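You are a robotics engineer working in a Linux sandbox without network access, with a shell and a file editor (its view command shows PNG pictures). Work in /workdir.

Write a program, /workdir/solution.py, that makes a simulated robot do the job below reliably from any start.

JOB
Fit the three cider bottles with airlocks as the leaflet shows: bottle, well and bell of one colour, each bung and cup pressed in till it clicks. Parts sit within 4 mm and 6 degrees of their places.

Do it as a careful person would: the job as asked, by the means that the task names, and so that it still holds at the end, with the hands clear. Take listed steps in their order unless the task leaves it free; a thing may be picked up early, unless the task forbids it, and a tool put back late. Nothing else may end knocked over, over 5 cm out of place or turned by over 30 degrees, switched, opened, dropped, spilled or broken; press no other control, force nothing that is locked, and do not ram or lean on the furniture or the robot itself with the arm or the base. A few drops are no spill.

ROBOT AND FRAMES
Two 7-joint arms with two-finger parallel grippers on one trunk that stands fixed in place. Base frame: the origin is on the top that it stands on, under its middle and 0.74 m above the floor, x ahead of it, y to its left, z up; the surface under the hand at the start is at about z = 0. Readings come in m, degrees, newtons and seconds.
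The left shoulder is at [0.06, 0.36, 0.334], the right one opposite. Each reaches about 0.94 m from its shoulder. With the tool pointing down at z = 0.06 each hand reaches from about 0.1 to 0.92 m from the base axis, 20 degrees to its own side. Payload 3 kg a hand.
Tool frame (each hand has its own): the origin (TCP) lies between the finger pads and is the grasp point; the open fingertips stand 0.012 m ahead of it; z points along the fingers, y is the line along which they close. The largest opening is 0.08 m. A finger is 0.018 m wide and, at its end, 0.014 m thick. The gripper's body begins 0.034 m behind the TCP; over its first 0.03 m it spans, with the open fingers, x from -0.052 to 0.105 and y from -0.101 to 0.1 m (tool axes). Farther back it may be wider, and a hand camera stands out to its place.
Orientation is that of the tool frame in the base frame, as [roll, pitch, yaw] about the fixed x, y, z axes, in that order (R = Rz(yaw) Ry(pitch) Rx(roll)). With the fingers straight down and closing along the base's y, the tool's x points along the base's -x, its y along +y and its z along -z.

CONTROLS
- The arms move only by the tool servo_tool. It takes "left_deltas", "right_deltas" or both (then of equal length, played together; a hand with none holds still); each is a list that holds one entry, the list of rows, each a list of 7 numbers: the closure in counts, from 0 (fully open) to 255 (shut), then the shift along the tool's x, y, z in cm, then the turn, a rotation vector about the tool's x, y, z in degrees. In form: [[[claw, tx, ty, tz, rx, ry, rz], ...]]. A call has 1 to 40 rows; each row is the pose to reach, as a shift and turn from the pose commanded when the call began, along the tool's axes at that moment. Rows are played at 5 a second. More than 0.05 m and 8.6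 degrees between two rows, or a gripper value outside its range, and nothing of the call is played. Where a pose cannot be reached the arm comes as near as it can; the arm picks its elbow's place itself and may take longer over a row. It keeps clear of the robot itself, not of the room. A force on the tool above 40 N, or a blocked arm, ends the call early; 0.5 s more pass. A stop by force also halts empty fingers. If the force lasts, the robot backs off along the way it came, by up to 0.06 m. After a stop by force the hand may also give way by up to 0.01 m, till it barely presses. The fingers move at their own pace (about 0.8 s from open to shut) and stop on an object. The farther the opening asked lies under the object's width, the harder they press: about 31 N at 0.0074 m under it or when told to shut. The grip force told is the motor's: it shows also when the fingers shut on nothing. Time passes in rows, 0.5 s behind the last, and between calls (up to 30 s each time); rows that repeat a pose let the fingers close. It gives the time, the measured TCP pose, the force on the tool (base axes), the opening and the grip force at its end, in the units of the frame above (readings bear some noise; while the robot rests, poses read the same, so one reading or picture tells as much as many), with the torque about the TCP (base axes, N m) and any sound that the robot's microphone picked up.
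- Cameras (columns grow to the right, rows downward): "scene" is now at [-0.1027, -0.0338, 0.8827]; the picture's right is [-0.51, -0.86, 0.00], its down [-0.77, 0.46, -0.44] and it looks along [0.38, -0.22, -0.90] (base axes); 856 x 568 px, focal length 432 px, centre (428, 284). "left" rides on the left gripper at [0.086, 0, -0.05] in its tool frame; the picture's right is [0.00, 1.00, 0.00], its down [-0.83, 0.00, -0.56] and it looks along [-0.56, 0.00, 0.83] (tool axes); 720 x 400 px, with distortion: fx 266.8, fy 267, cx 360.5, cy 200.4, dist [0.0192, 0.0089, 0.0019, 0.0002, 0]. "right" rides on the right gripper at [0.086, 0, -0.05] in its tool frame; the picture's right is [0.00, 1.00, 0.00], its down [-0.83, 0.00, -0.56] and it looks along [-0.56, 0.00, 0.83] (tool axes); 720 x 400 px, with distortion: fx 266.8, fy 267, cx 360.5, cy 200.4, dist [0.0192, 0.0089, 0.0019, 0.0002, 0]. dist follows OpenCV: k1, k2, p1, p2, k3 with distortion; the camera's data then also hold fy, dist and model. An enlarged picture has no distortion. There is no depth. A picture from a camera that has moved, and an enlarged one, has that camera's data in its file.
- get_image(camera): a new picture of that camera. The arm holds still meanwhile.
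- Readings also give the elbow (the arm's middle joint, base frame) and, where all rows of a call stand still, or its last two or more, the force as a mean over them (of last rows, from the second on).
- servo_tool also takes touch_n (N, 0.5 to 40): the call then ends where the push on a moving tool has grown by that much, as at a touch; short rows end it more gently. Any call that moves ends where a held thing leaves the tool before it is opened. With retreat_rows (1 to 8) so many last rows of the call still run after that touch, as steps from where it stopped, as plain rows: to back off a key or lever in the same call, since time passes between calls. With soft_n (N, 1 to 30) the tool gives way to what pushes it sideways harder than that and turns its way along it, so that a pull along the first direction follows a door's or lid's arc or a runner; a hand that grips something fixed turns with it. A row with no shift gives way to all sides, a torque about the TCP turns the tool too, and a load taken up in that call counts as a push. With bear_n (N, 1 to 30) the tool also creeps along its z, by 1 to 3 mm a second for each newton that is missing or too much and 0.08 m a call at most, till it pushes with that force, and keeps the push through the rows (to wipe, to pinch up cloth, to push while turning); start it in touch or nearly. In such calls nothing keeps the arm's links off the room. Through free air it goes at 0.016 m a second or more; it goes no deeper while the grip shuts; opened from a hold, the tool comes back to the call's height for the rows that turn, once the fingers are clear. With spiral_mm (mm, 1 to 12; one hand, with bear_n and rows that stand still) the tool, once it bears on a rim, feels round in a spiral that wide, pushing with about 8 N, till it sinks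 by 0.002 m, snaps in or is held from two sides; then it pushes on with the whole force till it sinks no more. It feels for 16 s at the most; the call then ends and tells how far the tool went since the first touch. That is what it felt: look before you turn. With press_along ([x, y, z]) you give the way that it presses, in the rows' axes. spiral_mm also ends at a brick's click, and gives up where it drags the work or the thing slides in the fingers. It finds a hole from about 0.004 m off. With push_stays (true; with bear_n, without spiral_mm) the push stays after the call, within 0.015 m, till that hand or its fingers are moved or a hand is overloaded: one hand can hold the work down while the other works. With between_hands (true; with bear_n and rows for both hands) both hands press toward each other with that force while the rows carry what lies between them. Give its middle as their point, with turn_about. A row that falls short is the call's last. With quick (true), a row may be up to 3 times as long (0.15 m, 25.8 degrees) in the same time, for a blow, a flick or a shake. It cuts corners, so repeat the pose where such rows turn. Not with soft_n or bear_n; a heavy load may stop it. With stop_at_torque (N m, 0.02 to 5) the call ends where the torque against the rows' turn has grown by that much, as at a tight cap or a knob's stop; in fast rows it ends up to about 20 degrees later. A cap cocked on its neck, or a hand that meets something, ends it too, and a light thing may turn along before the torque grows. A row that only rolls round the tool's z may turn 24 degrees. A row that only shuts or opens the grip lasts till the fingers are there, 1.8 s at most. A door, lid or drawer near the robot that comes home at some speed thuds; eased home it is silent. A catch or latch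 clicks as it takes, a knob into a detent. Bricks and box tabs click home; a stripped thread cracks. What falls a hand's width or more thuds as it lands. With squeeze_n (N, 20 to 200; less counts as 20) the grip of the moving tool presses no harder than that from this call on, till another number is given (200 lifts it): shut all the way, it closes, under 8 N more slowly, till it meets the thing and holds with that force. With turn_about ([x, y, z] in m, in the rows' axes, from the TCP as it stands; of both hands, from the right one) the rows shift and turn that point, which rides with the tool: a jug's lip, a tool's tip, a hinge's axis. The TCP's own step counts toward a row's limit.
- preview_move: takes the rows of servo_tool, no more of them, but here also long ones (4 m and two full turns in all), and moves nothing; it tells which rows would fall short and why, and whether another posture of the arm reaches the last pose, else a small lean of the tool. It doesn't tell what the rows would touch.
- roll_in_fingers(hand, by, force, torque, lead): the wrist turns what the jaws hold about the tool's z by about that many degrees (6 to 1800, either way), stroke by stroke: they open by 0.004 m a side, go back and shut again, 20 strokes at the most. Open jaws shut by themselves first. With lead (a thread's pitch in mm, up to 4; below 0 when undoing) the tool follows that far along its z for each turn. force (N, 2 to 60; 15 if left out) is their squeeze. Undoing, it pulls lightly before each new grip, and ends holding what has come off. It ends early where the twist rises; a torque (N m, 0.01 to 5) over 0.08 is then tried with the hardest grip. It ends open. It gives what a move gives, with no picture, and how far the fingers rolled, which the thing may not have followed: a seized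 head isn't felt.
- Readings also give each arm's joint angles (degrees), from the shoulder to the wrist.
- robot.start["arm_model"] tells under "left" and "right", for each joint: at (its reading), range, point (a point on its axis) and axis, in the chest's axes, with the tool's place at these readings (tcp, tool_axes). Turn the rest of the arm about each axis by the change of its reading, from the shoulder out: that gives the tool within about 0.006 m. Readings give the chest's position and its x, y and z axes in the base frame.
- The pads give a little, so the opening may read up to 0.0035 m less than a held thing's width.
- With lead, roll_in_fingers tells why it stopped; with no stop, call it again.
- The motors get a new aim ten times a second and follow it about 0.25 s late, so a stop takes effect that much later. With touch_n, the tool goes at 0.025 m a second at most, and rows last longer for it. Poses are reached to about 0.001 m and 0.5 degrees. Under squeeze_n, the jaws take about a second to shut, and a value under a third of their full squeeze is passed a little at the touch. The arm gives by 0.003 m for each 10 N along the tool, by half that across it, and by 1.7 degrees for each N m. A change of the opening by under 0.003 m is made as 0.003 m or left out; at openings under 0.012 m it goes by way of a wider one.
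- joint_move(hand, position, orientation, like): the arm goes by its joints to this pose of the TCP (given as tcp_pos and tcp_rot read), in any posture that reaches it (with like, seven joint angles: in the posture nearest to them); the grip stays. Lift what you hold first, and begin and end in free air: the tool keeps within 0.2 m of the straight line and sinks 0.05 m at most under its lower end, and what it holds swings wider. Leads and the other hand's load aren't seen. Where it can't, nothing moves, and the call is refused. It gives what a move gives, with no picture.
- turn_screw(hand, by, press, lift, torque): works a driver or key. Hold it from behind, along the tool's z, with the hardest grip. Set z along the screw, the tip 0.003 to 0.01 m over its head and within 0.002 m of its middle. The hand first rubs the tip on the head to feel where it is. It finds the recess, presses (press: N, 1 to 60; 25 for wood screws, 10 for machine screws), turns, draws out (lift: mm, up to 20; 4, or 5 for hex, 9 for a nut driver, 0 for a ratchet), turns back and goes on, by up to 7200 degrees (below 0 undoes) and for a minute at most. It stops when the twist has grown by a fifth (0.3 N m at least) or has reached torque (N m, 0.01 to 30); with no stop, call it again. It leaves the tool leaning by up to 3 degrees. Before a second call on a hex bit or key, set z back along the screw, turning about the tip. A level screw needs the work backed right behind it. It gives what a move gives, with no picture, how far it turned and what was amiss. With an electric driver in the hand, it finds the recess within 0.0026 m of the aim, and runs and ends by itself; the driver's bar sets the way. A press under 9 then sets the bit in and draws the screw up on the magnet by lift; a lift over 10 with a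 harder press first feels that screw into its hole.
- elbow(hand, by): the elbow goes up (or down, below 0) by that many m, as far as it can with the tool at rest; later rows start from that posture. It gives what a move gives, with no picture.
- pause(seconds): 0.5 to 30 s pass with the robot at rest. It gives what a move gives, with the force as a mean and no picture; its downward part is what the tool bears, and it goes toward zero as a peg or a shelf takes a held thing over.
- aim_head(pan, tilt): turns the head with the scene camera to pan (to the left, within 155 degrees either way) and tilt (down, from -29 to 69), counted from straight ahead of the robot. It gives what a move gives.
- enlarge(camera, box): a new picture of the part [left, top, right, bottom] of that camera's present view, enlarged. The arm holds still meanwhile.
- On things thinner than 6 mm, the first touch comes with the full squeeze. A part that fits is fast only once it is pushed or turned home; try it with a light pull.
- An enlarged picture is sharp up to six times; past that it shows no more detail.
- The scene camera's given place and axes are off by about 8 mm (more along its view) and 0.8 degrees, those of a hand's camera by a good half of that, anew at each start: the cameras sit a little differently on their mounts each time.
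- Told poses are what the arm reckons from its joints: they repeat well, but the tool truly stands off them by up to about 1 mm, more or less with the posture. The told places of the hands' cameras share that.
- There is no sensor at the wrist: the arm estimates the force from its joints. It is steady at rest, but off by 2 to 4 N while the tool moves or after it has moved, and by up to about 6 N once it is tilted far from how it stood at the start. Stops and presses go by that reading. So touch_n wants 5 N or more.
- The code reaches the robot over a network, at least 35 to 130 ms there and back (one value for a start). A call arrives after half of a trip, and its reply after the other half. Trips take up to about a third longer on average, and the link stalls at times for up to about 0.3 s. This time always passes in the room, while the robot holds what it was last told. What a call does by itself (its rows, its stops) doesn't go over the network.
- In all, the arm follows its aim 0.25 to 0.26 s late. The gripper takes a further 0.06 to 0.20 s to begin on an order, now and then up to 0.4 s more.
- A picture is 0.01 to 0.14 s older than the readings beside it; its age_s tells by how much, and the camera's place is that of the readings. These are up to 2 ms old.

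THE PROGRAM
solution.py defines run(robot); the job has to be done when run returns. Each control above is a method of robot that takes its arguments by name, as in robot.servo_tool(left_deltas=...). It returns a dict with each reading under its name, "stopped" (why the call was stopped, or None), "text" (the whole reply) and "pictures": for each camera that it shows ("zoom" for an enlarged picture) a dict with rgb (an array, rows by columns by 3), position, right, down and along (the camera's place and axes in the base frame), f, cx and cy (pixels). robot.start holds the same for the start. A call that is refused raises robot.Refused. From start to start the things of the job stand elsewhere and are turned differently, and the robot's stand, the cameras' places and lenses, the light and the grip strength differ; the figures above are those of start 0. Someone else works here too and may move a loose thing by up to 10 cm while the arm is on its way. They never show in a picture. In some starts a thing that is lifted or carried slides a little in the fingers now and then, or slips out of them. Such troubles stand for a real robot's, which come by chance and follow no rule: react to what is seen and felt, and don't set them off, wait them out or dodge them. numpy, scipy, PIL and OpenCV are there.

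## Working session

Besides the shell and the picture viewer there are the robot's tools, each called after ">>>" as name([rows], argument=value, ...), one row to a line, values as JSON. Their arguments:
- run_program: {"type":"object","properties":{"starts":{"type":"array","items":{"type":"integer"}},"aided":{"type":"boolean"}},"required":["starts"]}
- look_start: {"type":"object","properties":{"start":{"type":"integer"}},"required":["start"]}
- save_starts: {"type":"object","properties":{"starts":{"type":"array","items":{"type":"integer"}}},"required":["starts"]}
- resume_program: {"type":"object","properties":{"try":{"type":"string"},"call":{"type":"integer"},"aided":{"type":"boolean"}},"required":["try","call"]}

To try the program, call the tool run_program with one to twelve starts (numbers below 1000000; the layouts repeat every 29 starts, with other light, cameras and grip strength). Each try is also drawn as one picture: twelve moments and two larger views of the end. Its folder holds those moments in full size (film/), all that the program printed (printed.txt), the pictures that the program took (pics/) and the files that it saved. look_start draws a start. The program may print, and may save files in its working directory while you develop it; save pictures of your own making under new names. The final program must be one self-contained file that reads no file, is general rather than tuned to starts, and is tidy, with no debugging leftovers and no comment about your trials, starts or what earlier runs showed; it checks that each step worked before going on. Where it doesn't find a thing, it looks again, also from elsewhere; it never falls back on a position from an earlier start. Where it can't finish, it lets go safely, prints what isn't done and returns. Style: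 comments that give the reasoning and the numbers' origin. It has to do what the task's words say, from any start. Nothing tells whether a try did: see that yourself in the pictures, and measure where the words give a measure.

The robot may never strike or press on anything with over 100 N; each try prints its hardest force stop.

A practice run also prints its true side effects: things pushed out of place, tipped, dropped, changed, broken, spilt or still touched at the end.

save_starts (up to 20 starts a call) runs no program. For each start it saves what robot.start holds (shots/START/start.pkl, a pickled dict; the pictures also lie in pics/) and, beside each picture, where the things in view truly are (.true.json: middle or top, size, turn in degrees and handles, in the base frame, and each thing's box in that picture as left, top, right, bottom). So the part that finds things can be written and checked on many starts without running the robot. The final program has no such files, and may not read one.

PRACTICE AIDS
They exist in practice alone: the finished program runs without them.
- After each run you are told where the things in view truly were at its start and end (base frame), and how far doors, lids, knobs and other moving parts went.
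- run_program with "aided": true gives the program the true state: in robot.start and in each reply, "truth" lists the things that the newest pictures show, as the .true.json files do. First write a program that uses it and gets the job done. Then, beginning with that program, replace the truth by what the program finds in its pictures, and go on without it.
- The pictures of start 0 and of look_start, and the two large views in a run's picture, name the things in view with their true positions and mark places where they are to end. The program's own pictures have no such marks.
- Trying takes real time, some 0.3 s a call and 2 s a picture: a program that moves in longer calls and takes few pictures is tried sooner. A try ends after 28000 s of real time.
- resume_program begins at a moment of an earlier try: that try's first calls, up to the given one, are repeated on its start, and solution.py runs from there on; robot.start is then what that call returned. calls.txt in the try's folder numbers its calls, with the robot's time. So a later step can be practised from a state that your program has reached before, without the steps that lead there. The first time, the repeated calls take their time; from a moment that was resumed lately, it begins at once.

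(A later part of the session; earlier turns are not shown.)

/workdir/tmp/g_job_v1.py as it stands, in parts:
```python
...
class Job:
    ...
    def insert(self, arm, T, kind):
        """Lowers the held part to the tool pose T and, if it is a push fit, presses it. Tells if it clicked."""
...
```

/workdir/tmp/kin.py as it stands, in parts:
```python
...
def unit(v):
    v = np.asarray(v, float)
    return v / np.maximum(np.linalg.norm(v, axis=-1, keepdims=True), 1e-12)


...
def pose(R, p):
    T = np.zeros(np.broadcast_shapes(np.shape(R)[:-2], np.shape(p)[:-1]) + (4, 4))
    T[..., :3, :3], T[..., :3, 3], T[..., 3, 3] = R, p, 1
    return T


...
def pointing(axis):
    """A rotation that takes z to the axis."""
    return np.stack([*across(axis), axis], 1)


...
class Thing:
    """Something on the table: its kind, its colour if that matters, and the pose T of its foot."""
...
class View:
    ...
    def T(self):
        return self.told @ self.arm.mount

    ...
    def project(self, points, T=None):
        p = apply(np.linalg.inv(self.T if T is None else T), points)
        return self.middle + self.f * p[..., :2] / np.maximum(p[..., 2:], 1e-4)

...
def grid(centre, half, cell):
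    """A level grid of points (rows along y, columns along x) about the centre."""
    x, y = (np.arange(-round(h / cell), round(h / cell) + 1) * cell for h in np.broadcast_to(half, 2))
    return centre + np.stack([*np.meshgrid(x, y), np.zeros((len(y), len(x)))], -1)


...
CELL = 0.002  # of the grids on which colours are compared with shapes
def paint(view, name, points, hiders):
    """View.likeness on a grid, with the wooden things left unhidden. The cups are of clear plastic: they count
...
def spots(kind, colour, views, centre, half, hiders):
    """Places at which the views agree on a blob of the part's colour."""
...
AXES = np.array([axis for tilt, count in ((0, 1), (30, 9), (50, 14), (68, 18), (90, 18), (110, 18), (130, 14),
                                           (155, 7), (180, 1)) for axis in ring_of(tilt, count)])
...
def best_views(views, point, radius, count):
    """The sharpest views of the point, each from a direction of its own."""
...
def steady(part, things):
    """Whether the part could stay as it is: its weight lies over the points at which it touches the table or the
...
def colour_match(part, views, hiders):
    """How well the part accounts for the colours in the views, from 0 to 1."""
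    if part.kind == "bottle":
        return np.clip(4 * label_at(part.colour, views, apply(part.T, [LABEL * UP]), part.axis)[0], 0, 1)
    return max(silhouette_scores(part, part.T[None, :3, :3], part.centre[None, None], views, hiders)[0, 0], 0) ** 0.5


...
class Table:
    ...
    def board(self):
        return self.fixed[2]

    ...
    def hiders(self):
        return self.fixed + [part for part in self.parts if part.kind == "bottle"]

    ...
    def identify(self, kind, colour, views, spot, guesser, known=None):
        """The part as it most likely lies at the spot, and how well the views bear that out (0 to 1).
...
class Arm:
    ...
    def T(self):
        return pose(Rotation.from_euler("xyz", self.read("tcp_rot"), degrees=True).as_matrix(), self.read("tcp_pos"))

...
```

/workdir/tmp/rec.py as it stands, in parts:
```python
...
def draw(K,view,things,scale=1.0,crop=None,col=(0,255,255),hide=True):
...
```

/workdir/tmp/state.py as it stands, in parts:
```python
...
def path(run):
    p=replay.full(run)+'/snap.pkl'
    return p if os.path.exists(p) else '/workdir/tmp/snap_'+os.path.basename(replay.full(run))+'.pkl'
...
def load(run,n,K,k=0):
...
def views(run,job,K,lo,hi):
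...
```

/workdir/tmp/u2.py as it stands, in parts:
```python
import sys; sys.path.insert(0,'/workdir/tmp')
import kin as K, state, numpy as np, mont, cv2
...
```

>>> run_program(starts=[344,318,321,322,323,325,328,329])

```text
start 344: the program ran to its end; ended at 2155 s after 1856 calls; force stops 0; side effects: none; picture: runs/030_start344/film.png
truly, at the start (base frame, m): green cider bottle middle [0.394, 0.268, 0.084], turned -135.0 degrees; green airlock bell middle [0.488, -0.231, 0.028], turned -115.0 degrees; yellow cider bottle middle [0.402, 0.158, 0.084], turned -180.0 degrees; yellow airlock bell middle [0.489, -0.143, 0.028], turned -96.0 degrees; red cider bottle middle [0.426, 0.445, 0.084], turned 39.0 degrees; red airlock bell middle [0.228, 0.084, 0.044], turned -4.0 degrees; rubber bung middle [0.313, -0.296, 0.016], turned -26.0 degrees; airlock cup middle [0.284, -0.146, 0.034], turned 168.0 degrees; rubber bung middle [0.373, -0.197, 0.031], turned 164.0 degrees; airlock cup middle [0.468, 0.052, 0.019], turned -171.0 degrees; rubber bung middle [0.178, -0.163, 0.016], turned 96.0 degrees; airlock cup middle [0.138, -0.107, 0.02], turned -30.0 degrees; leaflet middle [0.586, 0.148, 0.133], turned -93.0 degrees; airlock board middle [0.32, -0.165, 0.016], turned -90.0 degrees
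truly, at the end (base frame, m): green cider bottle middle [0.27, 0.249, 0.1], turned -144.0 degrees; green airlock bell middle [0.541, -0.283, 0.018], turned -109.0 degrees; yellow cider bottle middle [0.27, 0.15, 0.1], turned 171.0 degrees; yellow airlock bell middle [0.489, -0.143, 0.028], turned -96.0 degrees; red cider bottle middle [0.271, 0.05, 0.1], turned -25.0 degrees; rubber bung middle [0.27, 0.249, 0.185], turned -143.0 degrees; airlock cup middle [0.271, 0.249, 0.225], turned 15.0 degrees; rubber bung middle [0.271, 0.05, 0.185], turned -172.0 degrees; airlock cup middle [0.456, -0.207, 0.019], turned -143.0 degrees; rubber bung middle [0.27, 0.15, 0.185], turned 67.0 degrees; airlock cup middle [0.27, 0.15, 0.225], turned -90.0 degrees
Trying anew: the cup has slipped from the fingers.
Trying anew: the cup is no longer where it was.
Trying anew: the cup is no longer where it was.
Trying anew: the cup is no longer where it was.
Trying anew: a cup is not to be found.
Trying anew: a cup is not to be found.
Trying anew: a cup is not to be found.
Trying anew: the cup is no longer where it was.
Trying anew: a cup is not to be found.
Trying anew: a cup is not to be found.
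Not done: cup at the red well, bell at the green well, bell at the yellow well, bell at the red well.

start 318: the program ran to its end; ended at 1170 s after 809 calls; force stops 0; side effects: none; picture: runs/030_start318/film.png
truly, at the start (base frame, m): green cider bottle middle [0.245, 0.643, 0.084], turned -138.0 degrees; green airlock bell middle [0.141, -0.084, 0.028], turned -100.0 degrees; yellow cider bottle middle [0.342, 0.613, 0.084], turned 33.0 degrees; yellow airlock bell middle [0.361, 0.024, 0.043], turned -113.0 degrees; red cider bottle middle [0.412, 0.464, 0.084], turned 130.0 degrees; red airlock bell middle [0.453, -0.152, 0.028], turned 33.0 degrees; rubber bung middle [0.173, -0.167, 0.016], turned 59.0 degrees; airlock cup middle [0.164, 0.128, 0.019], turned 178.0 degrees; rubber bung middle [0.37, -0.205, 0.016], turned 21.0 degrees; airlock cup middle [0.278, 0.002, 0.034], turned -18.0 degrees; rubber bung middle [0.24, -0.22, 0.016], turned 52.0 degrees; airlock cup middle [0.469, -0.085, 0.019], turned -79.0 degrees; leaflet middle [0.607, 0.199, 0.133], turned -86.0 degrees; airlock board middle [0.325, -0.051, 0.016], turned -89.0 degrees
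truly, at the end (base frame, m): green cider bottle middle [0.27, 0.351, 0.1], turned 142.0 degrees; green airlock bell middle [0.125, 0.025, 0.018], turned -138.0 degrees; yellow cider bottle middle [0.269, 0.251, 0.1], turned -37.0 degrees; yellow airlock bell middle [0.272, 0.25, 0.256], turned -123.0 degrees; red cider bottle middle [0.271, 0.15, 0.1], turned 85.0 degrees; red airlock bell middle [0.273, 0.152, 0.256], turned 82.0 degrees; rubber bung middle [0.271, 0.15, 0.186], turned 22.0 degrees; airlock cup middle [0.273, 0.152, 0.225], turned -57.0 degrees; rubber bung middle [0.27, 0.351, 0.185], turned 38.0 degrees; airlock cup middle [0.27, 0.351, 0.225], turned 45.0 degrees; rubber bung middle [0.269, 0.251, 0.186], turned -7.0 degrees; airlock cup middle [0.271, 0.25, 0.225], turned 75.0 degrees
Trying anew: the green bell is no longer where it was.
Trying anew: no way is found to take a bell.
Trying anew: no way is found to take a bell.
Trying anew: no way is found to take a bell.
Trying anew: no way is found to take a bell.
Trying anew: no way is found to take a bell.
Trying anew: no way is found to take a bell.
Trying anew: no way is found to take a bell.
Trying anew: no way is found to take a bell.
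Trying anew: no way is found to take a bell.
Trying anew: no way is found to take a bell.
Trying anew: no way is found to take a bell.
Trying anew: no way is found to take a bell.
Trying anew: no way is found to take a bell.
Trying anew: no way is found to take a bell.
Trying anew: no way is found to take a bell.
Trying anew: no way is found to take a bell.
Trying anew: no way is found to take a bell.
Trying anew: no way is found to take a bell.
Trying anew: no way is found to take a bell.
Trying anew: no way is found to take a bell.
Trying anew: no way is found to take a bell.
Trying anew: no way is found to take a bell.
Trying anew: no way is found to take a bell.
Trying anew: no way is found to take a bell.
Trying anew: no way is found to take a bell.
Not done: bell at the green well.

start 321: the program ran to its end; ended at 974 s after 776 calls; force stops 0; side effects: none; picture: runs/030_start321/film.png
truly, at the start (base frame, m): green cider bottle middle [0.296, 0.676, 0.084], turned 22.0 degrees; green airlock bell middle [0.13, 0.129, 0.023], turned -177.0 degrees; yellow airlock bell middle [0.532, -0.032, 0.028], turned 87.0 degrees; red cider bottle middle [0.376, 0.486, 0.084], turned -172.0 degrees; red airlock bell middle [0.444, 0.098, 0.028], turned -59.0 degrees; rubber bung middle [0.17, -0.191, 0.016], turned -46.0 degrees; airlock cup middle [0.52, 0.035, 0.019], turned 65.0 degrees; rubber bung middle [0.156, 0.177, 0.016], turned 72.0 degrees; airlock cup middle [0.345, 0.156, 0.019], turned 93.0 degrees; rubber bung middle [0.515, -0.114, 0.016], turned -70.0 degrees; airlock cup middle [0.239, -0.1, 0.019], turned 95.0 degrees; leaflet middle [0.611, 0.287, 0.133], turned -86.0 degrees; airlock board middle [0.374, -0.045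, 0.016], turned -86.0 degrees
truly, at the end (base frame, m): green cider bottle middle [0.269, 0.349, 0.1], turned -5.0 degrees; green airlock bell middle [0.269, 0.349, 0.256], turned 103.0 degrees; yellow cider bottle middle [0.269, 0.251, 0.1], turned 108.0 degrees; yellow airlock bell middle [0.27, 0.25, 0.255], turned 112.0 degrees; red cider bottle middle [0.271, 0.15, 0.1], turned 113.0 degrees; red airlock bell middle [0.272, 0.151, 0.255], turned -37.0 degrees; rubber bung middle [0.269, 0.251, 0.185], turned -88.0 degrees; airlock cup middle [0.271, 0.15, 0.225], turned -16.0 degrees; rubber bung middle [0.269, 0.349, 0.185], turned -37.0 degrees; airlock cup middle [0.269, 0.251, 0.225], turned 51.0 degrees; rubber bung middle [0.271, 0.15, 0.185], turned 67.0 degrees; airlock cup middle [0.269, 0.349, 0.225], turned 60.0 degrees
Trying anew: the bung does not find its hole.
All three bottles are fitted with their airlocks.

start 322: the program ran to its end; ended at 925 s after 744 calls; force stops 0; side effects: none; picture: runs/030_start322/film.png
truly, at the start (base frame, m): green cider bottle middle [0.338, 0.471, 0.084], turned -96.0 degrees; green airlock bell middle [0.376, -0.138, 0.043], turned 3.0 degrees; yellow cider bottle middle [0.232, 0.539, 0.084], turned 74.0 degrees; yellow airlock bell middle [0.342, 0.074, 0.028], turned 80.0 degrees; red cider bottle middle [0.4, 0.3, 0.084], turned -34.0 degrees; red airlock bell middle [0.319, -0.193, 0.043], turned 85.0 degrees; rubber bung middle [0.228, -0.185, 0.031], turned 148.0 degrees; airlock cup middle [0.376, -0.043, 0.034], turned -60.0 degrees; rubber bung middle [0.162, -0.002, 0.016], turned 115.0 degrees; airlock cup middle [0.138, -0.183, 0.019], turned 146.0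 degrees; rubber bung middle [0.338, -0.321, 0.016], turned -56.0 degrees; airlock cup middle [0.317, -0.059, 0.034], turned 5.0 degrees; leaflet middle [0.614, 0.1, 0.133], turned -87.0 degrees; airlock board middle [0.284, -0.147, 0.016], turned -93.0 degrees
truly, at the end (base frame, m): green cider bottle middle [0.27, 0.25, 0.1], turned -112.0 degrees; green airlock bell middle [0.27, 0.25, 0.255], turned -46.0 degrees; yellow cider bottle middle [0.269, 0.15, 0.1], turned -10.0 degrees; yellow airlock bell middle [0.27, 0.15, 0.255], turned 74.0 degrees; red cider bottle middle [0.27, 0.049, 0.1], turned -65.0 degrees; red airlock bell middle [0.272, 0.051, 0.255], turned 33.0 degrees; rubber bung middle [0.269, 0.15, 0.185], turned 51.0 degrees; airlock cup middle [0.27, 0.25, 0.225], turned 56.0 degrees; rubber bung middle [0.27, 0.25, 0.185], turned -68.0 degrees; airlock cup middle [0.271, 0.05, 0.225], turned 23.0 degrees; rubber bung middle [0.27, 0.049, 0.185], turned -31.0 degrees; airlock cup middle [0.269, 0.15, 0.225], turned 35.0 degrees
Trying anew: the cup has slipped from the fingers.
Trying anew: the red bottle has slipped from the fingers.
All three bottles are fitted with their airlocks.

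start 323: the program ran to its end; ended at 877 s after 714 calls; force stops 0; side effects: none; picture: runs/030_start323/film.png
truly, at the start (base frame, m): green cider bottle middle [0.033, 0.182, 0.084], turned -14.0 degrees; green airlock bell middle [0.414, -0.24, 0.028], turned 0.0 degrees; yellow cider bottle middle [0.414, 0.043, 0.084], turned -113.0 degrees; yellow airlock bell middle [0.433, -0.084, 0.028], turned 21.0 degrees; red cider bottle middle [0.445, 0.209, 0.084], turned -63.0 degrees; red airlock bell middle [0.37, -0.571, 0.028], turned 36.0 degrees; rubber bung middle [0.348, -0.135, 0.013], turned -34.0 degrees; airlock cup middle [0.5, -0.55, 0.019], turned -158.0 degrees; rubber bung middle [0.221, -0.34, 0.027], turned -77.0 degrees; airlock cup middle [0.179, -0.249, 0.019], turned -119.0 degrees; rubber bung middle [0.195, -0.338, 0.014], turned 148.0 degrees; airlock cup middle [0.297, -0.298, 0.019], turned -94.0 degrees; leaflet middle [0.608, -0.071, 0.133], turned -83.0 degrees; airlock board middle [0.344, -0.441, 0.016], turned -92.0 degrees
truly, at the end (base frame, m): green cider bottle middle [0.27, 0.001, 0.1], turned 36.0 degrees; green airlock bell middle [0.27, 0.002, 0.255], turned -5.0 degrees; yellow cider bottle middle [0.269, -0.101, 0.1], turned -158.0 degrees; yellow airlock bell middle [0.269, -0.101, 0.255], turned 86.0 degrees; red cider bottle middle [0.269, -0.2, 0.1], turned -111.0 degrees; red airlock bell middle [0.269, -0.201, 0.255], turned 106.0 degrees; rubber bung middle [0.269, -0.2, 0.185], turned -159.0 degrees; airlock cup middle [0.269, -0.2, 0.225], turned -30.0 degrees; rubber bung middle [0.269, -0.101, 0.185], turned -23.0 degrees; airlock cup middle [0.27, 0.002, 0.225],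 turned 38.0 degrees; rubber bung middle [0.27, 0.001, 0.185], turned -157.0 degrees; airlock cup middle [0.269, -0.101, 0.225], turned -173.0 degrees
Trying anew: the bung lies otherwise than planned for.
Trying anew: the bung lies otherwise than planned for.
All three bottles are fitted with their airlocks.

start 325: the program ran to its end; ended at 819 s after 678 calls; force stops 0; side effects: none; picture: runs/030_start325/film.png
truly, at the start (base frame, m): green cider bottle middle [0.085, 0.219, 0.084], turned -19.0 degrees; green airlock bell middle [0.166, -0.273, 0.028], turned 54.0 degrees; yellow cider bottle middle [0.331, 0.243, 0.084], turned -55.0 degrees; yellow airlock bell middle [0.384, -0.547, 0.043], turned 173.0 degrees; red cider bottle middle [0.137, -0.049, 0.084], turned 164.0 degrees; rubber bung middle [0.224, -0.099, 0.032], turned 58.0 degrees; airlock cup middle [0.272, -0.425, 0.034], turned 143.0 degrees; rubber bung middle [0.449, -0.507, 0.031], turned -169.0 degrees; airlock cup middle [0.36, -0.631, 0.019], turned 10.0 degrees; rubber bung middle [0.42, -0.603, 0.016], turned -85.0 degrees; airlock cup middle [0.443, -0.216, 0.019], turned -156.0 degrees; leaflet middle [0.583, -0.098, 0.133], turned -91.0 degrees; airlock board middle [0.333, -0.453, 0.016], turned -85.0 degrees
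truly, at the end (base frame, m): green cider bottle middle [0.269, -0.051, 0.1], turned 55.0 degrees; green airlock bell middle [0.269, -0.05, 0.255], turned 54.0 degrees; yellow cider bottle middle [0.27, -0.149, 0.1], turned 170.0 degrees; yellow airlock bell middle [0.271, -0.151, 0.255], turned -53.0 degrees; red cider bottle middle [0.27, -0.25, 0.1], turned 153.0 degrees; red airlock bell middle [0.272, -0.25, 0.255], turned -64.0 degrees; rubber bung middle [0.27, -0.25, 0.185], turned 7.0 degrees; airlock cup middle [0.269, -0.05, 0.225], turned 26.0 degrees; rubber bung middle [0.269, -0.051, 0.185], turned -143.0 degrees; airlock cup middle [0.271, -0.149, 0.225], turned -30.0 degrees; rubber bung middle [0.27, -0.149, 0.185], turned 52.0 degrees; airlock cup middle [0.271, -0.25, 0.225], turned -51.0 degrees
Trying anew: the green bottle lies otherwise than planned for.
All three bottles are fitted with their airlocks.

start 328: the program ran to its end; ended at 858 s after 696 calls; force stops 0; side effects: none; picture: runs/030_start328/film.png
truly, at the start (base frame, m): green cider bottle middle [0.347, 0.321, 0.084], turned 44.0 degrees; green airlock bell middle [0.141, -0.209, 0.028], turned -153.0 degrees; yellow cider bottle middle [0.442, 0.496, 0.084], turned -178.0 degrees; yellow airlock bell middle [0.256, -0.276, 0.028], turned 152.0 degrees; red cider bottle middle [0.257, 0.583, 0.084], turned -138.0 degrees; red airlock bell middle [0.431, -0.194, 0.028], turned -41.0 degrees; rubber bung middle [0.268, 0.068, 0.032], turned -32.0 degrees; airlock cup middle [0.24, -0.042, 0.034], turned -31.0 degrees; rubber bung middle [0.368, -0.235, 0.016], turned -173.0 degrees; airlock cup middle [0.408, 0.176, 0.019], turned 92.0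 degrees; rubber bung middle [0.348, 0.051, 0.016], turned -178.0 degrees; airlock cup middle [0.177, -0.136, 0.034], turned 134.0 degrees; leaflet middle [0.538, 0.175, 0.133], turned -96.0 degrees; airlock board middle [0.282, -0.105, 0.016], turned -88.0 degrees
truly, at the end (base frame, m): green cider bottle middle [0.219, 0.3, 0.1], turned -17.0 degrees; green airlock bell middle [0.221, 0.3, 0.256], turned 159.0 degrees; yellow cider bottle middle [0.221, 0.2, 0.1], turned 136.0 degrees; yellow airlock bell middle [0.22, 0.2, 0.255], turned 92.0 degrees; red cider bottle middle [0.221, 0.1, 0.1], turned 166.0 degrees; red airlock bell middle [0.221, 0.1, 0.255], turned -7.0 degrees; rubber bung middle [0.221, 0.2, 0.185], turned -50.0 degrees; airlock cup middle [0.22, 0.3, 0.226], turned 30.0 degrees; rubber bung middle [0.219, 0.3, 0.186], turned -67.0 degrees; airlock cup middle [0.221, 0.2, 0.225], turned 27.0 degrees; rubber bung middle [0.221, 0.1, 0.185], turned 143.0 degrees; airlock cup middle [0.221, 0.1, 0.225], turned -6.0 degrees
Trying anew: the bung has slipped from the fingers.
All three bottles are fitted with their airlocks.

start 329: the program ran to its end; ended at 957 s after 759 calls; force stops 0; side effects: none; picture: runs/030_start329/film.png
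truly, at the start (base frame, m): green cider bottle middle [0.381, 0.341, 0.084], turned -40.0 degrees; green airlock bell middle [0.363, -0.371, 0.043], turned -173.0 degrees; yellow cider bottle middle [0.418, 0.235, 0.084], turned 94.0 degrees; yellow airlock bell middle [0.25, -0.149, 0.044], turned 79.0 degrees; red cider bottle middle [0.146, 0.201, 0.084], turned 95.0 degrees; red airlock bell middle [0.46, -0.156, 0.018], turned 79.0 degrees; rubber bung middle [0.141, -0.263, 0.016], turned 158.0 degrees; airlock cup middle [0.46, -0.413, 0.019], turned -90.0 degrees; rubber bung middle [0.363, -0.085, 0.016], turned -46.0 degrees; airlock cup middle [0.466, -0.341, 0.019], turned -156.0 degrees; rubber bung middle [0.169, -0.055, 0.016], turned -116.0 degrees; leaflet middle [0.616, 0.068, 0.133], turned -94.0 degrees; airlock board middle [0.307, -0.326, 0.016], turned -89.0 degrees
truly, at the end (base frame, m): green cider bottle middle [0.269, 0.1, 0.1], turned -65.0 degrees; green airlock bell middle [0.269, 0.101, 0.255], turned -7.0 degrees; yellow cider bottle middle [0.269, 0.001, 0.1], turned 29.0 degrees; yellow airlock bell middle [0.268, 0.001, 0.255], turned 24.0 degrees; red cider bottle middle [0.269, -0.1, 0.1], turned 145.0 degrees; red airlock bell middle [0.269, -0.101, 0.255], turned 36.0 degrees; rubber bung middle [0.269, 0.1, 0.185], turned 113.0 degrees; airlock cup middle [0.269, -0.1, 0.225], turned -48.0 degrees; rubber bung middle [0.269, -0.1, 0.185], turned -51.0 degrees; airlock cup middle [0.269, 0.001, 0.225], turned -15.0 degrees; rubber bung middle [0.269, 0.001, 0.185], turned -134.0 degrees; airlock cup middle [0.269, 0.1, 0.225], turned -108.0 degrees
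Trying anew: the cup lies otherwise than planned for.
Trying anew: the red bottle lies otherwise than planned for.
Trying anew: the cup is no longer where it was.
Trying anew: the cup is no longer where it was.
All three bottles are fitted with their airlocks.
```

```bash
cd /workdir; grep -E "MOVE|TROUBLE|hunt|left the" runs/030_start344/dev.txt | cut -c1-150 | sed -n 1,70p
```

```text
[83] t=114 hunt missing [] cpu 47
[83] MOVE red bell at [0.228 0.082 0.044] tilt 0 -> [0.261 0.54  0.057] left cost 0.8 slant 30 h 54.0 cpu 48
[114] MOVE cup at [ 0.284 -0.148  0.034] tilt 90 -> [0.337 0.642 0.022] left cost 2.6 slant -90 h 12.0 cpu 53
[154] MOVE yellow bottle at [0.402 0.157 0.083] tilt 0 -> [0.161 0.61  0.159] left cost 0.6 slant 30 h 156.0 cpu 66
[188] MOVE cup at [0.468 0.051 0.019] tilt 90 -> [ 0.473 -0.365  0.026] right cost 6.7 slant -52 h 55.9 cpu 73
[216] joint_move ['heard: thud', 'stopped (right hand): the held thing left the tool']
TROUBLE the cup has slipped from the fingers [ 0.3706 -0.039   0.2306]
[253] t=347 hunt missing [] cpu 88
[253] MOVE green bottle at [0.394 0.268 0.083] tilt 0 -> green left cost 0.6 slant 30 h 156.0 cpu 93
[295] MOVE red bottle at [0.426 0.444 0.084] tilt 0 -> red left cost 0.4 slant 0 h 156.0 cpu 96
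[326] MOVE yellow bottle at [0.161 0.608 0.084] tilt 0 -> yellow left cost 0.6 slant 30 h 156.0 cpu 99
[365] MOVE bung at [ 0.373 -0.199  0.031] tilt 0 -> red left cost 0.7 slant 0 h 26.5 cpu 103
[403] MOVE bung at [ 0.178 -0.165  0.016] tilt 0 -> yellow left cost 0.8 slant 15 h 26.5 cpu 107
[439] MOVE bung at [ 0.313 -0.298  0.016] tilt 0 -> green left cost 1.5 slant 30 h 26.5 cpu 111
[482] MOVE cup at [ 0.138 -0.107  0.021] tilt 63 -> yellow left cost 1.1 slant -60 h 52.0 cpu 113
[519] MOVE cup at [0.364 0.616 0.019] tilt 90 -> green left cost 1.1 slant -45 h 52.0 cpu 116
[552] MOVE cup at [ 0.451 -0.196  0.025] tilt 104 -> red right cost 3.5 slant 90 h 45.0 cpu 119
TROUBLE the cup is no longer where it was [ 0.4506 -0.1962  0.0247]
[616] t=758 hunt missing [] cpu 131
[616] MOVE cup at [ 0.459 -0.208  0.052] tilt 175 -> [0.424 0.504 0.021] left cost 2.6 slant 135 h 12.0 cpu 135
TROUBLE the cup is no longer where it was [ 0.4587 -0.208   0.052 ]
[676] t=832 hunt missing [] cpu 145
[676] MOVE cup at [ 0.452 -0.199  0.035] tilt 50 -> red right cost 1.0 slant 15 h 52.0 cpu 145
TROUBLE the cup is no longer where it was [ 0.4515 -0.1994  0.0352]
TROUBLE the cup does not sit on its seat [0.2702 0.0506 0.2245]
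[906] t=1094 hunt missing [('cup', None)] cpu 182
TROUBLE a cup is not to be found [ 0.4515 -0.1994  0.0352]
TROUBLE the cup does not sit on its seat [0.2702 0.0506 0.2245]
[1152] t=1367 hunt missing [('cup', None)] cpu 219
TROUBLE a cup is not to be found [ 0.4515 -0.1994  0.0352]
TROUBLE the cup does not sit on its seat [0.2702 0.0506 0.2245]
[1372] t=1609 hunt missing [('cup', None)] cpu 260
TROUBLE a cup is not to be found [ 0.4515 -0.1994  0.0352]
[1416] t=1656 hunt missing [] cpu 269
[1416] MOVE cup at [ 0.454 -0.202  0.033] tilt 53 -> red right cost 1.2 slant -30 h 52.0 cpu 270
TROUBLE the cup is no longer where it was [ 0.4543 -0.2018  0.0334]
TROUBLE the cup does not sit on its seat [0.2702 0.0506 0.2245]
[1637] t=1904 hunt missing [('cup', None)] cpu 310
TROUBLE a cup is not to be found [ 0.4543 -0.2018  0.0334]
TROUBLE the cup does not sit on its seat [0.2702 0.0506 0.2245]
[1850] t=2147 hunt missing [('cup', None)] cpu 352
TROUBLE a cup is not to be found [ 0.4543 -0.2018  0.0334]
```

```bash
cd /workdir && grep -E "MOVE|TROUBLE|hunt" runs/030_start318/dev.txt | cut -c1-150 | sed -n 1,26p; grep -n -B8 -m1 "no longer" runs/030_start318/dev.txt | cut -c1-150
```

```text
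[64] MOVE cup at [0.278 0.003 0.034] tilt 90 -> [0.476 0.715 0.022] left cost 2.7 slant 75 h 12.0 cpu 48
[110] MOVE red bottle at [0.412 0.465 0.084] tilt 0 -> red left cost 0.5 slant 15 h 156.0 cpu 54
[146] MOVE green bottle at [0.245 0.642 0.084] tilt 0 -> green left cost 0.9 slant 45 h 156.0 cpu 57
[196] MOVE yellow bottle at [0.341 0.614 0.084] tilt 0 -> yellow left cost 0.7 slant 30 h 156.0 cpu 61
[241] MOVE bung at [ 0.173 -0.167  0.016] tilt 0 -> red left cost 0.9 slant 15 h 26.5 cpu 67
[277] MOVE bung at [ 0.239 -0.22   0.016] tilt 0 -> yellow left cost 1.1 slant 30 h 26.5 cpu 72
[315] MOVE bung at [ 0.37  -0.205  0.016] tilt 0 -> green right cost 1.7 slant -30 h 26.5 cpu 77
[365] MOVE cup at [ 0.469 -0.084  0.019] tilt 90 -> yellow right cost 1.3 slant -75 h 52.0 cpu 81
[405] MOVE cup at [0.486 0.74  0.019] tilt 90 -> green left cost 1.5 slant 60 h 52.0 cpu 86
[450] MOVE cup at [0.164 0.128 0.019] tilt 90 -> red right cost 3.7 slant -90 h 52.0 cpu 90
[501] MOVE red bell at [ 0.453 -0.153  0.028] tilt 0 -> red right cost 0.5 slant 0 h 51.5 cpu 99
[536] MOVE yellow bell at [0.361 0.025 0.043] tilt 0 -> yellow right cost 0.9 slant -15 h 54.0 cpu 102
[566] MOVE green bell at [ 0.14  -0.084  0.028] tilt 0 -> green left cost 1.3 slant 30 h 54.0 cpu 105
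TROUBLE the green bell is no longer where it was [ 0.1403 -0.0841  0.028 ]
[602] t=746 hunt missing [] cpu 107
TROUBLE no way is found to take a bell [0.1241 0.026  0.0181]
[612] t=764 hunt missing [] cpu 117
TROUBLE no way is found to take a bell [0.124  0.0259 0.0181]
[620] t=779 hunt missing [] cpu 128
TROUBLE no way is found to take a bell [0.1238 0.026  0.018 ]
[628] t=796 hunt missing [] cpu 139
TROUBLE no way is found to take a bell [0.124  0.0256 0.018 ]
[637] t=813 hunt missing [] cpu 150
TROUBLE no way is found to take a bell [0.1241 0.0258 0.018 ]
[645] t=829 hunt missing [] cpu 161
TROUBLE no way is found to take a bell [0.1241 0.0256 0.018 ]
165-[557] t=692 held sup 0.61 slant -16 h 53.9 y -1.2/-0.01 w 0.0168 g 38.5 
166-[560] t=694 held sup 0.63 slant -16 h 53.9 y -1.2/-0.01 w 0.0168 g 38.2 
167-[562] t=696 line_up base 
168-[563] servo_tool ['stopped in row 16 (right hand): TOUCH']
169-[563] t=700 enter True short [ 0.3 -0.2  0.2] F [-0.1  0.9  2.7]
170-[566] t=703 proud bell yellow -0.6 sup 0.65 col 0.71 
171-[566] MOVE green bell at [ 0.14  -0.084  0.028] tilt 0 -> green left cost 1.3 slant 30 h 54.0 cpu 105
172-[588] t=732 relocate green bell  sup 0.79
173:TROUBLE the green bell is no longer where it was [ 0.1403 -0.0841  0.028 ]
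```

```bash
cd /workdir/tmp; export OMP_NUM_THREADS=1 OPENBLAS_NUM_THREADS=1; cat u2.py | head -30; cat > d8.py <<'E'
"""d8.py RUN x y z r ranges.. : crops round a point in the views of the call ranges"""
import sys,time,pickle; sys.path.insert(0,'/workdir/tmp')
import kin as K, numpy as np, state, rec, cv2
from kin import *
run=sys.argv[1]; c=np.array(list(map(float,sys.argv[2:5]))); r=float(sys.argv[5]); j=state.load(run,0,K); ims=[]
for a in sys.argv[6:]:
    lo,hi=map(int,a.split('-'))
    for v in state.views(run,j,K,lo,hi):
        uv=v.project(c[None])[0]
        if 0<uv[0]<v.rgb.shape[1] and 0<uv[1]<v.rgb.shape[0]:
            im=rec.draw(K,v,[],260,(c,r)); cv2.putText(im,str(v.n),(3,14),0,.5,(0,255,255),1); ims.append(cv2.resize(im,(260,260)))
ims=ims[:20]; ims+=[0*ims[0]]*(-len(ims)%5)
cv2.imwrite('m.jpg',np.vstack([np.hstack(ims[k:k+5]) for k in range(0,len(ims),5)]))
E
python3 d8.py 030_start344 .456 -.207 .019 .075 217-253 552-616
```

```text
import sys; sys.path.insert(0,'/workdir/tmp')
import kin as K, state, numpy as np, mont, cv2
run,lo,hi=sys.argv[1],int(sys.argv[2]),int(sys.argv[3])
j=state.load(run,lo,K) if len(sys.argv)<5 else None
import rec,replay,glob,os
L=rec.load(replay.full(run),rgb=False)
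files=sorted(glob.glob(replay.full(run)+'/pics/*.png'),key=lambda f:int(os.path.basename(f).split('_')[0]))[3:]
out=[]
for n,(name,k,r) in enumerate(L[1:],1):
    if isinstance(r,dict):
        fn=[files.pop(0) for c in r['pictures']]
        if name=='enlarge' and lo<=n<=hi: out.append((n,fn[0]))
print([n for n,_ in out]); out=out[:12]
mont.mont([cv2.imread(f) for _,f in out],3 if len(out)>4 else 2,*((480,267) if len(out)>4 else (640,356)),labels=[n for n,_ in out])
snapshot 64 hunt
```

View /workdir/tmp/m.jpg

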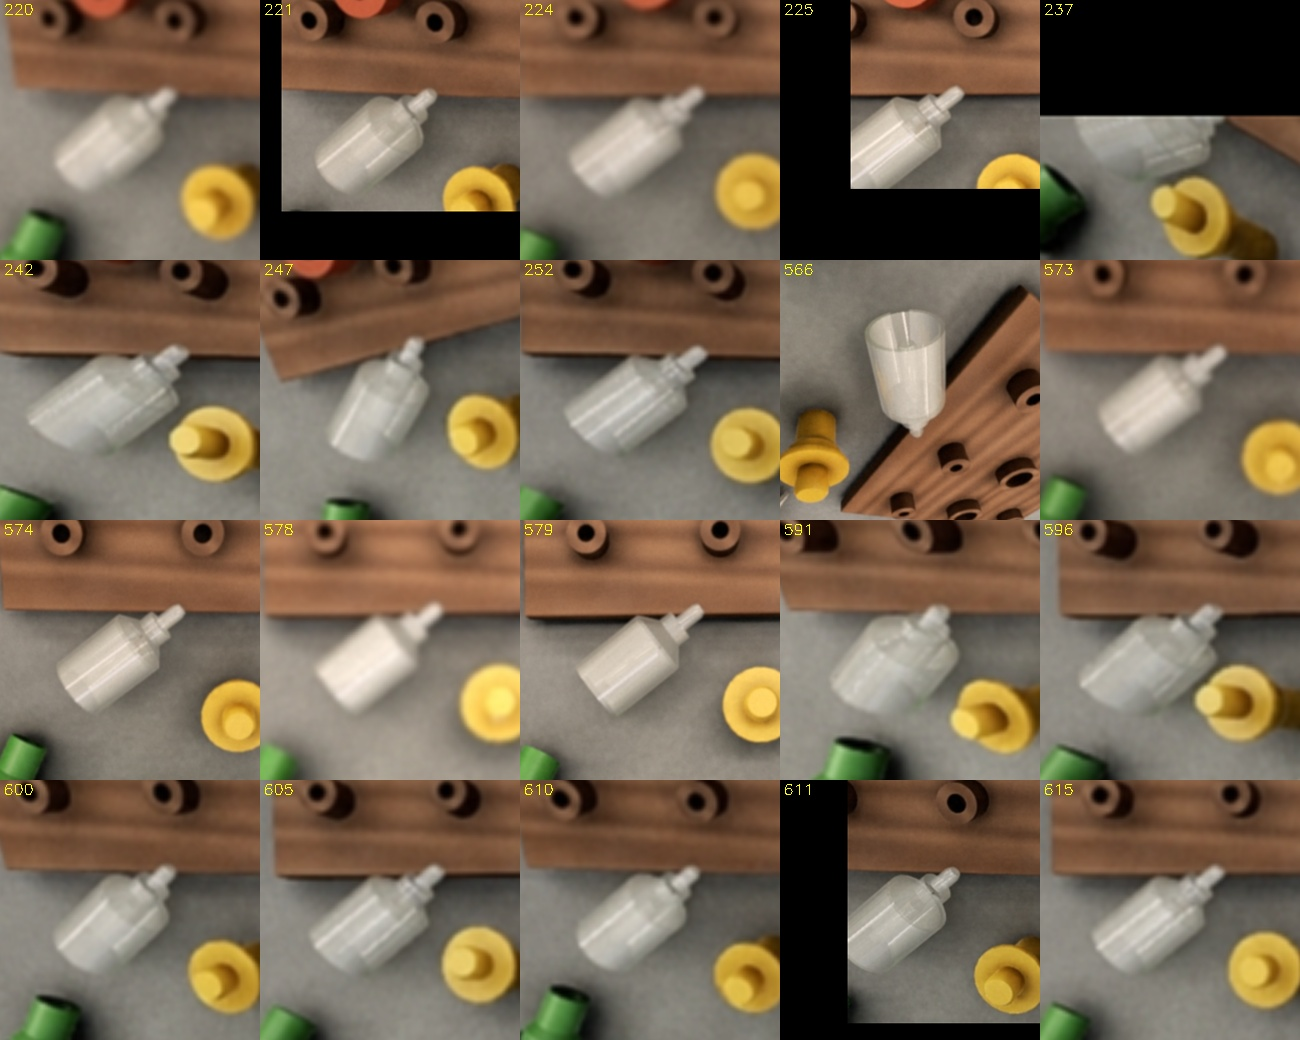

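```bash
cd /workdir/tmp; export OMP_NUM_THREADS=1 OPENBLAS_NUM_THREADS=1; cat > d9.py <<'E'
import sys,time,pickle; sys.path.insert(0,'/workdir/tmp')
import kin as K, numpy as np, state, rec, cv2
from kin import *
np.set_printoptions(precision=3,suppress=True)
run='030_start344'; j=state.load(run,566,K); t=j.table; t.loose=[p for p in t.loose if p.kind!='cup']
print([(str(p),p.centre) for p in t.loose],t.board.T[:3,3])
c=np.array([.456,-.207,.019]); R=pointing(unit([.62,-.78,0])); cup=Thing('cup',pose(R,c-R@[0,0,.0385])); ims=[]
_s=K.silhouette_scores
def ss(part,turns,centres,views,hiders):
    r=_s(part,turns,centres,views,hiders)
    if len(turns)>1:
        m=r.max(1); o=np.argsort(-m); a=np.argmax(AXES@cup.axis); print('  best',[(np.round(AXES[k],1).tolist(),round(float(m[k]),2)) for k in o[:3]],'true',round(m[a],2),list(o).index(a),centres[a,r[a].argmax()])
        row=[]
        for view in views:
            spot=centres.mean((0,1)); R=pointing(unit(spot-view.eye))
            seen=paint(view,'white',spot+grid(np.zeros(3),44*CELL,CELL)@R.T,hiders); im=cv2.cvtColor((np.nan_to_num(seen)*255).astype(np.uint8),cv2.COLOR_GRAY2BGR); im[np.isnan(seen)]=(0,0,150); row.append(cv2.resize(im,(300,300),interpolation=0))
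        ims.append(np.hstack(row+[0*row[0]]*(4-len(row))))
    return r
K.silhouette_scores=ss
for lo,hi in((217,225),(567,579),(597,605)):
    W=state.views(run,j,K,lo,hi); wide=[v for v in W if v.wide]
    for s in spots('cup',None,wide,c*[1,1,0],(.2,.3),t.hiders()):
        if np.linalg.norm(s-c)<.05:
            p,sc=t.identify('cup',None,W,s,guesses); print('  spot',s,p and (p.centre,p.axis),sc)
    p,sc=t.identify('cup',None,W,c,lambda *a:[],cup); print(' true',p.centre,p.axis,sc,colour_match(p,best_views(W,c,.03,4),t.hiders()),steady(p,t.fixed+t.parts))
cv2.imwrite('m.jpg',np.vstack(ims))
E
python3 d9.py
```

```text
snapshot 566 relocate
[('green bell', array([ 0.489, -0.233,  0.028])), ('yellow bell', array([ 0.49 , -0.145,  0.028])), ('red bell', array([0.259, 0.539, 0.028]))] [ 0.318 -0.164 -0.001]
  best [([0.5, -0.8, -0.3], 0.75), ([0.5, -0.6, 0.6], 0.73), ([-0.5, 0.8, 0.4], 0.73)] true 0.72 3 [ 0.456 -0.205  0.027]
  spot [ 0.468 -0.223  0.036] (array([ 0.457, -0.209,  0.019]), array([ 0.612, -0.791, -0.   ])) 0.4416593102411625
  best [([0.0, 0.0, -1.0], 0.66), ([0.5, -0.8, -0.3], 0.64), ([0.0, 0.0, 1.0], 0.64)] true 0.58 9 [ 0.452 -0.199  0.035]
  spot [ 0.45  -0.191  0.036] (array([ 0.456, -0.209,  0.019]), array([ 0.612, -0.791, -0.   ])) 0.40703448114230506
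 true [ 0.456 -0.209  0.019] [ 0.612 -0.791 -0.   ] 0.4667976422482353 0.8188474196795927 True
  best [([0.5, -0.8, -0.3], 0.7), ([0.5, -0.6, 0.6], 0.68), ([0.5, -0.9, 0.0], 0.68)] true 0.68 2 [ 0.454 -0.207  0.019]
  spot [ 0.468 -0.225  0.02 ] (array([ 0.456, -0.208,  0.019]), array([ 0.611, -0.792, -0.001])) 0.47231074281229163
  best [([0.5, -0.6, 0.6], 0.67), ([0.5, -0.8, -0.3], 0.65), ([0.5, -0.9, 0.0], 0.63)] true 0.63 2 [ 0.454 -0.203  0.027]
  spot [ 0.448 -0.195  0.036] (array([ 0.456, -0.208,  0.019]), array([ 0.612, -0.791, -0.001])) 0.47950113853674176
  best [([-0.4, 0.2, -0.9], 0.17), ([0.7, -0.3, -0.6], 0.17), ([0.0, 0.0, -1.0], 0.16)] true 0.08 97 [ 0.466 -0.159  0.019]
  spot [ 0.458 -0.159  0.02 ] (array([ 0.463, -0.162,  0.033]), array([ 0.701, -0.374,  0.607])) 0.03374510285594805
 true [ 0.456 -0.208  0.019] [ 0.612 -0.791 -0.001] 0.5495320821139389 0.8984312969491195 True
  best [([0.7, -0.6, 0.4], 0.7), ([0.5, -0.8, -0.3], 0.68), ([-0.5, 0.8, 0.4], 0.68)] true 0.68 3 [ 0.456 -0.207  0.019]
  spot [ 0.47  -0.229  0.02 ] (array([ 0.46 , -0.207,  0.028]), array([ 0.4 , -0.81, -0.43])) 0.34403923645981244
  best [([0.5, -0.8, -0.3], 0.67), ([0.7, -0.6, 0.4], 0.66), ([0.7, -0.3, 0.6], 0.64)] true 0.63 3 [ 0.458 -0.197  0.035]
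  spot [ 0.462 -0.193  0.036] (array([ 0.456, -0.208,  0.019]), array([ 0.602, -0.798, -0.   ])) 0.37453513769244806
 true [ 0.456 -0.208  0.019] [ 0.628 -0.778 -0.   ] 0.49278424102698387 0.8636015388492286 True
```

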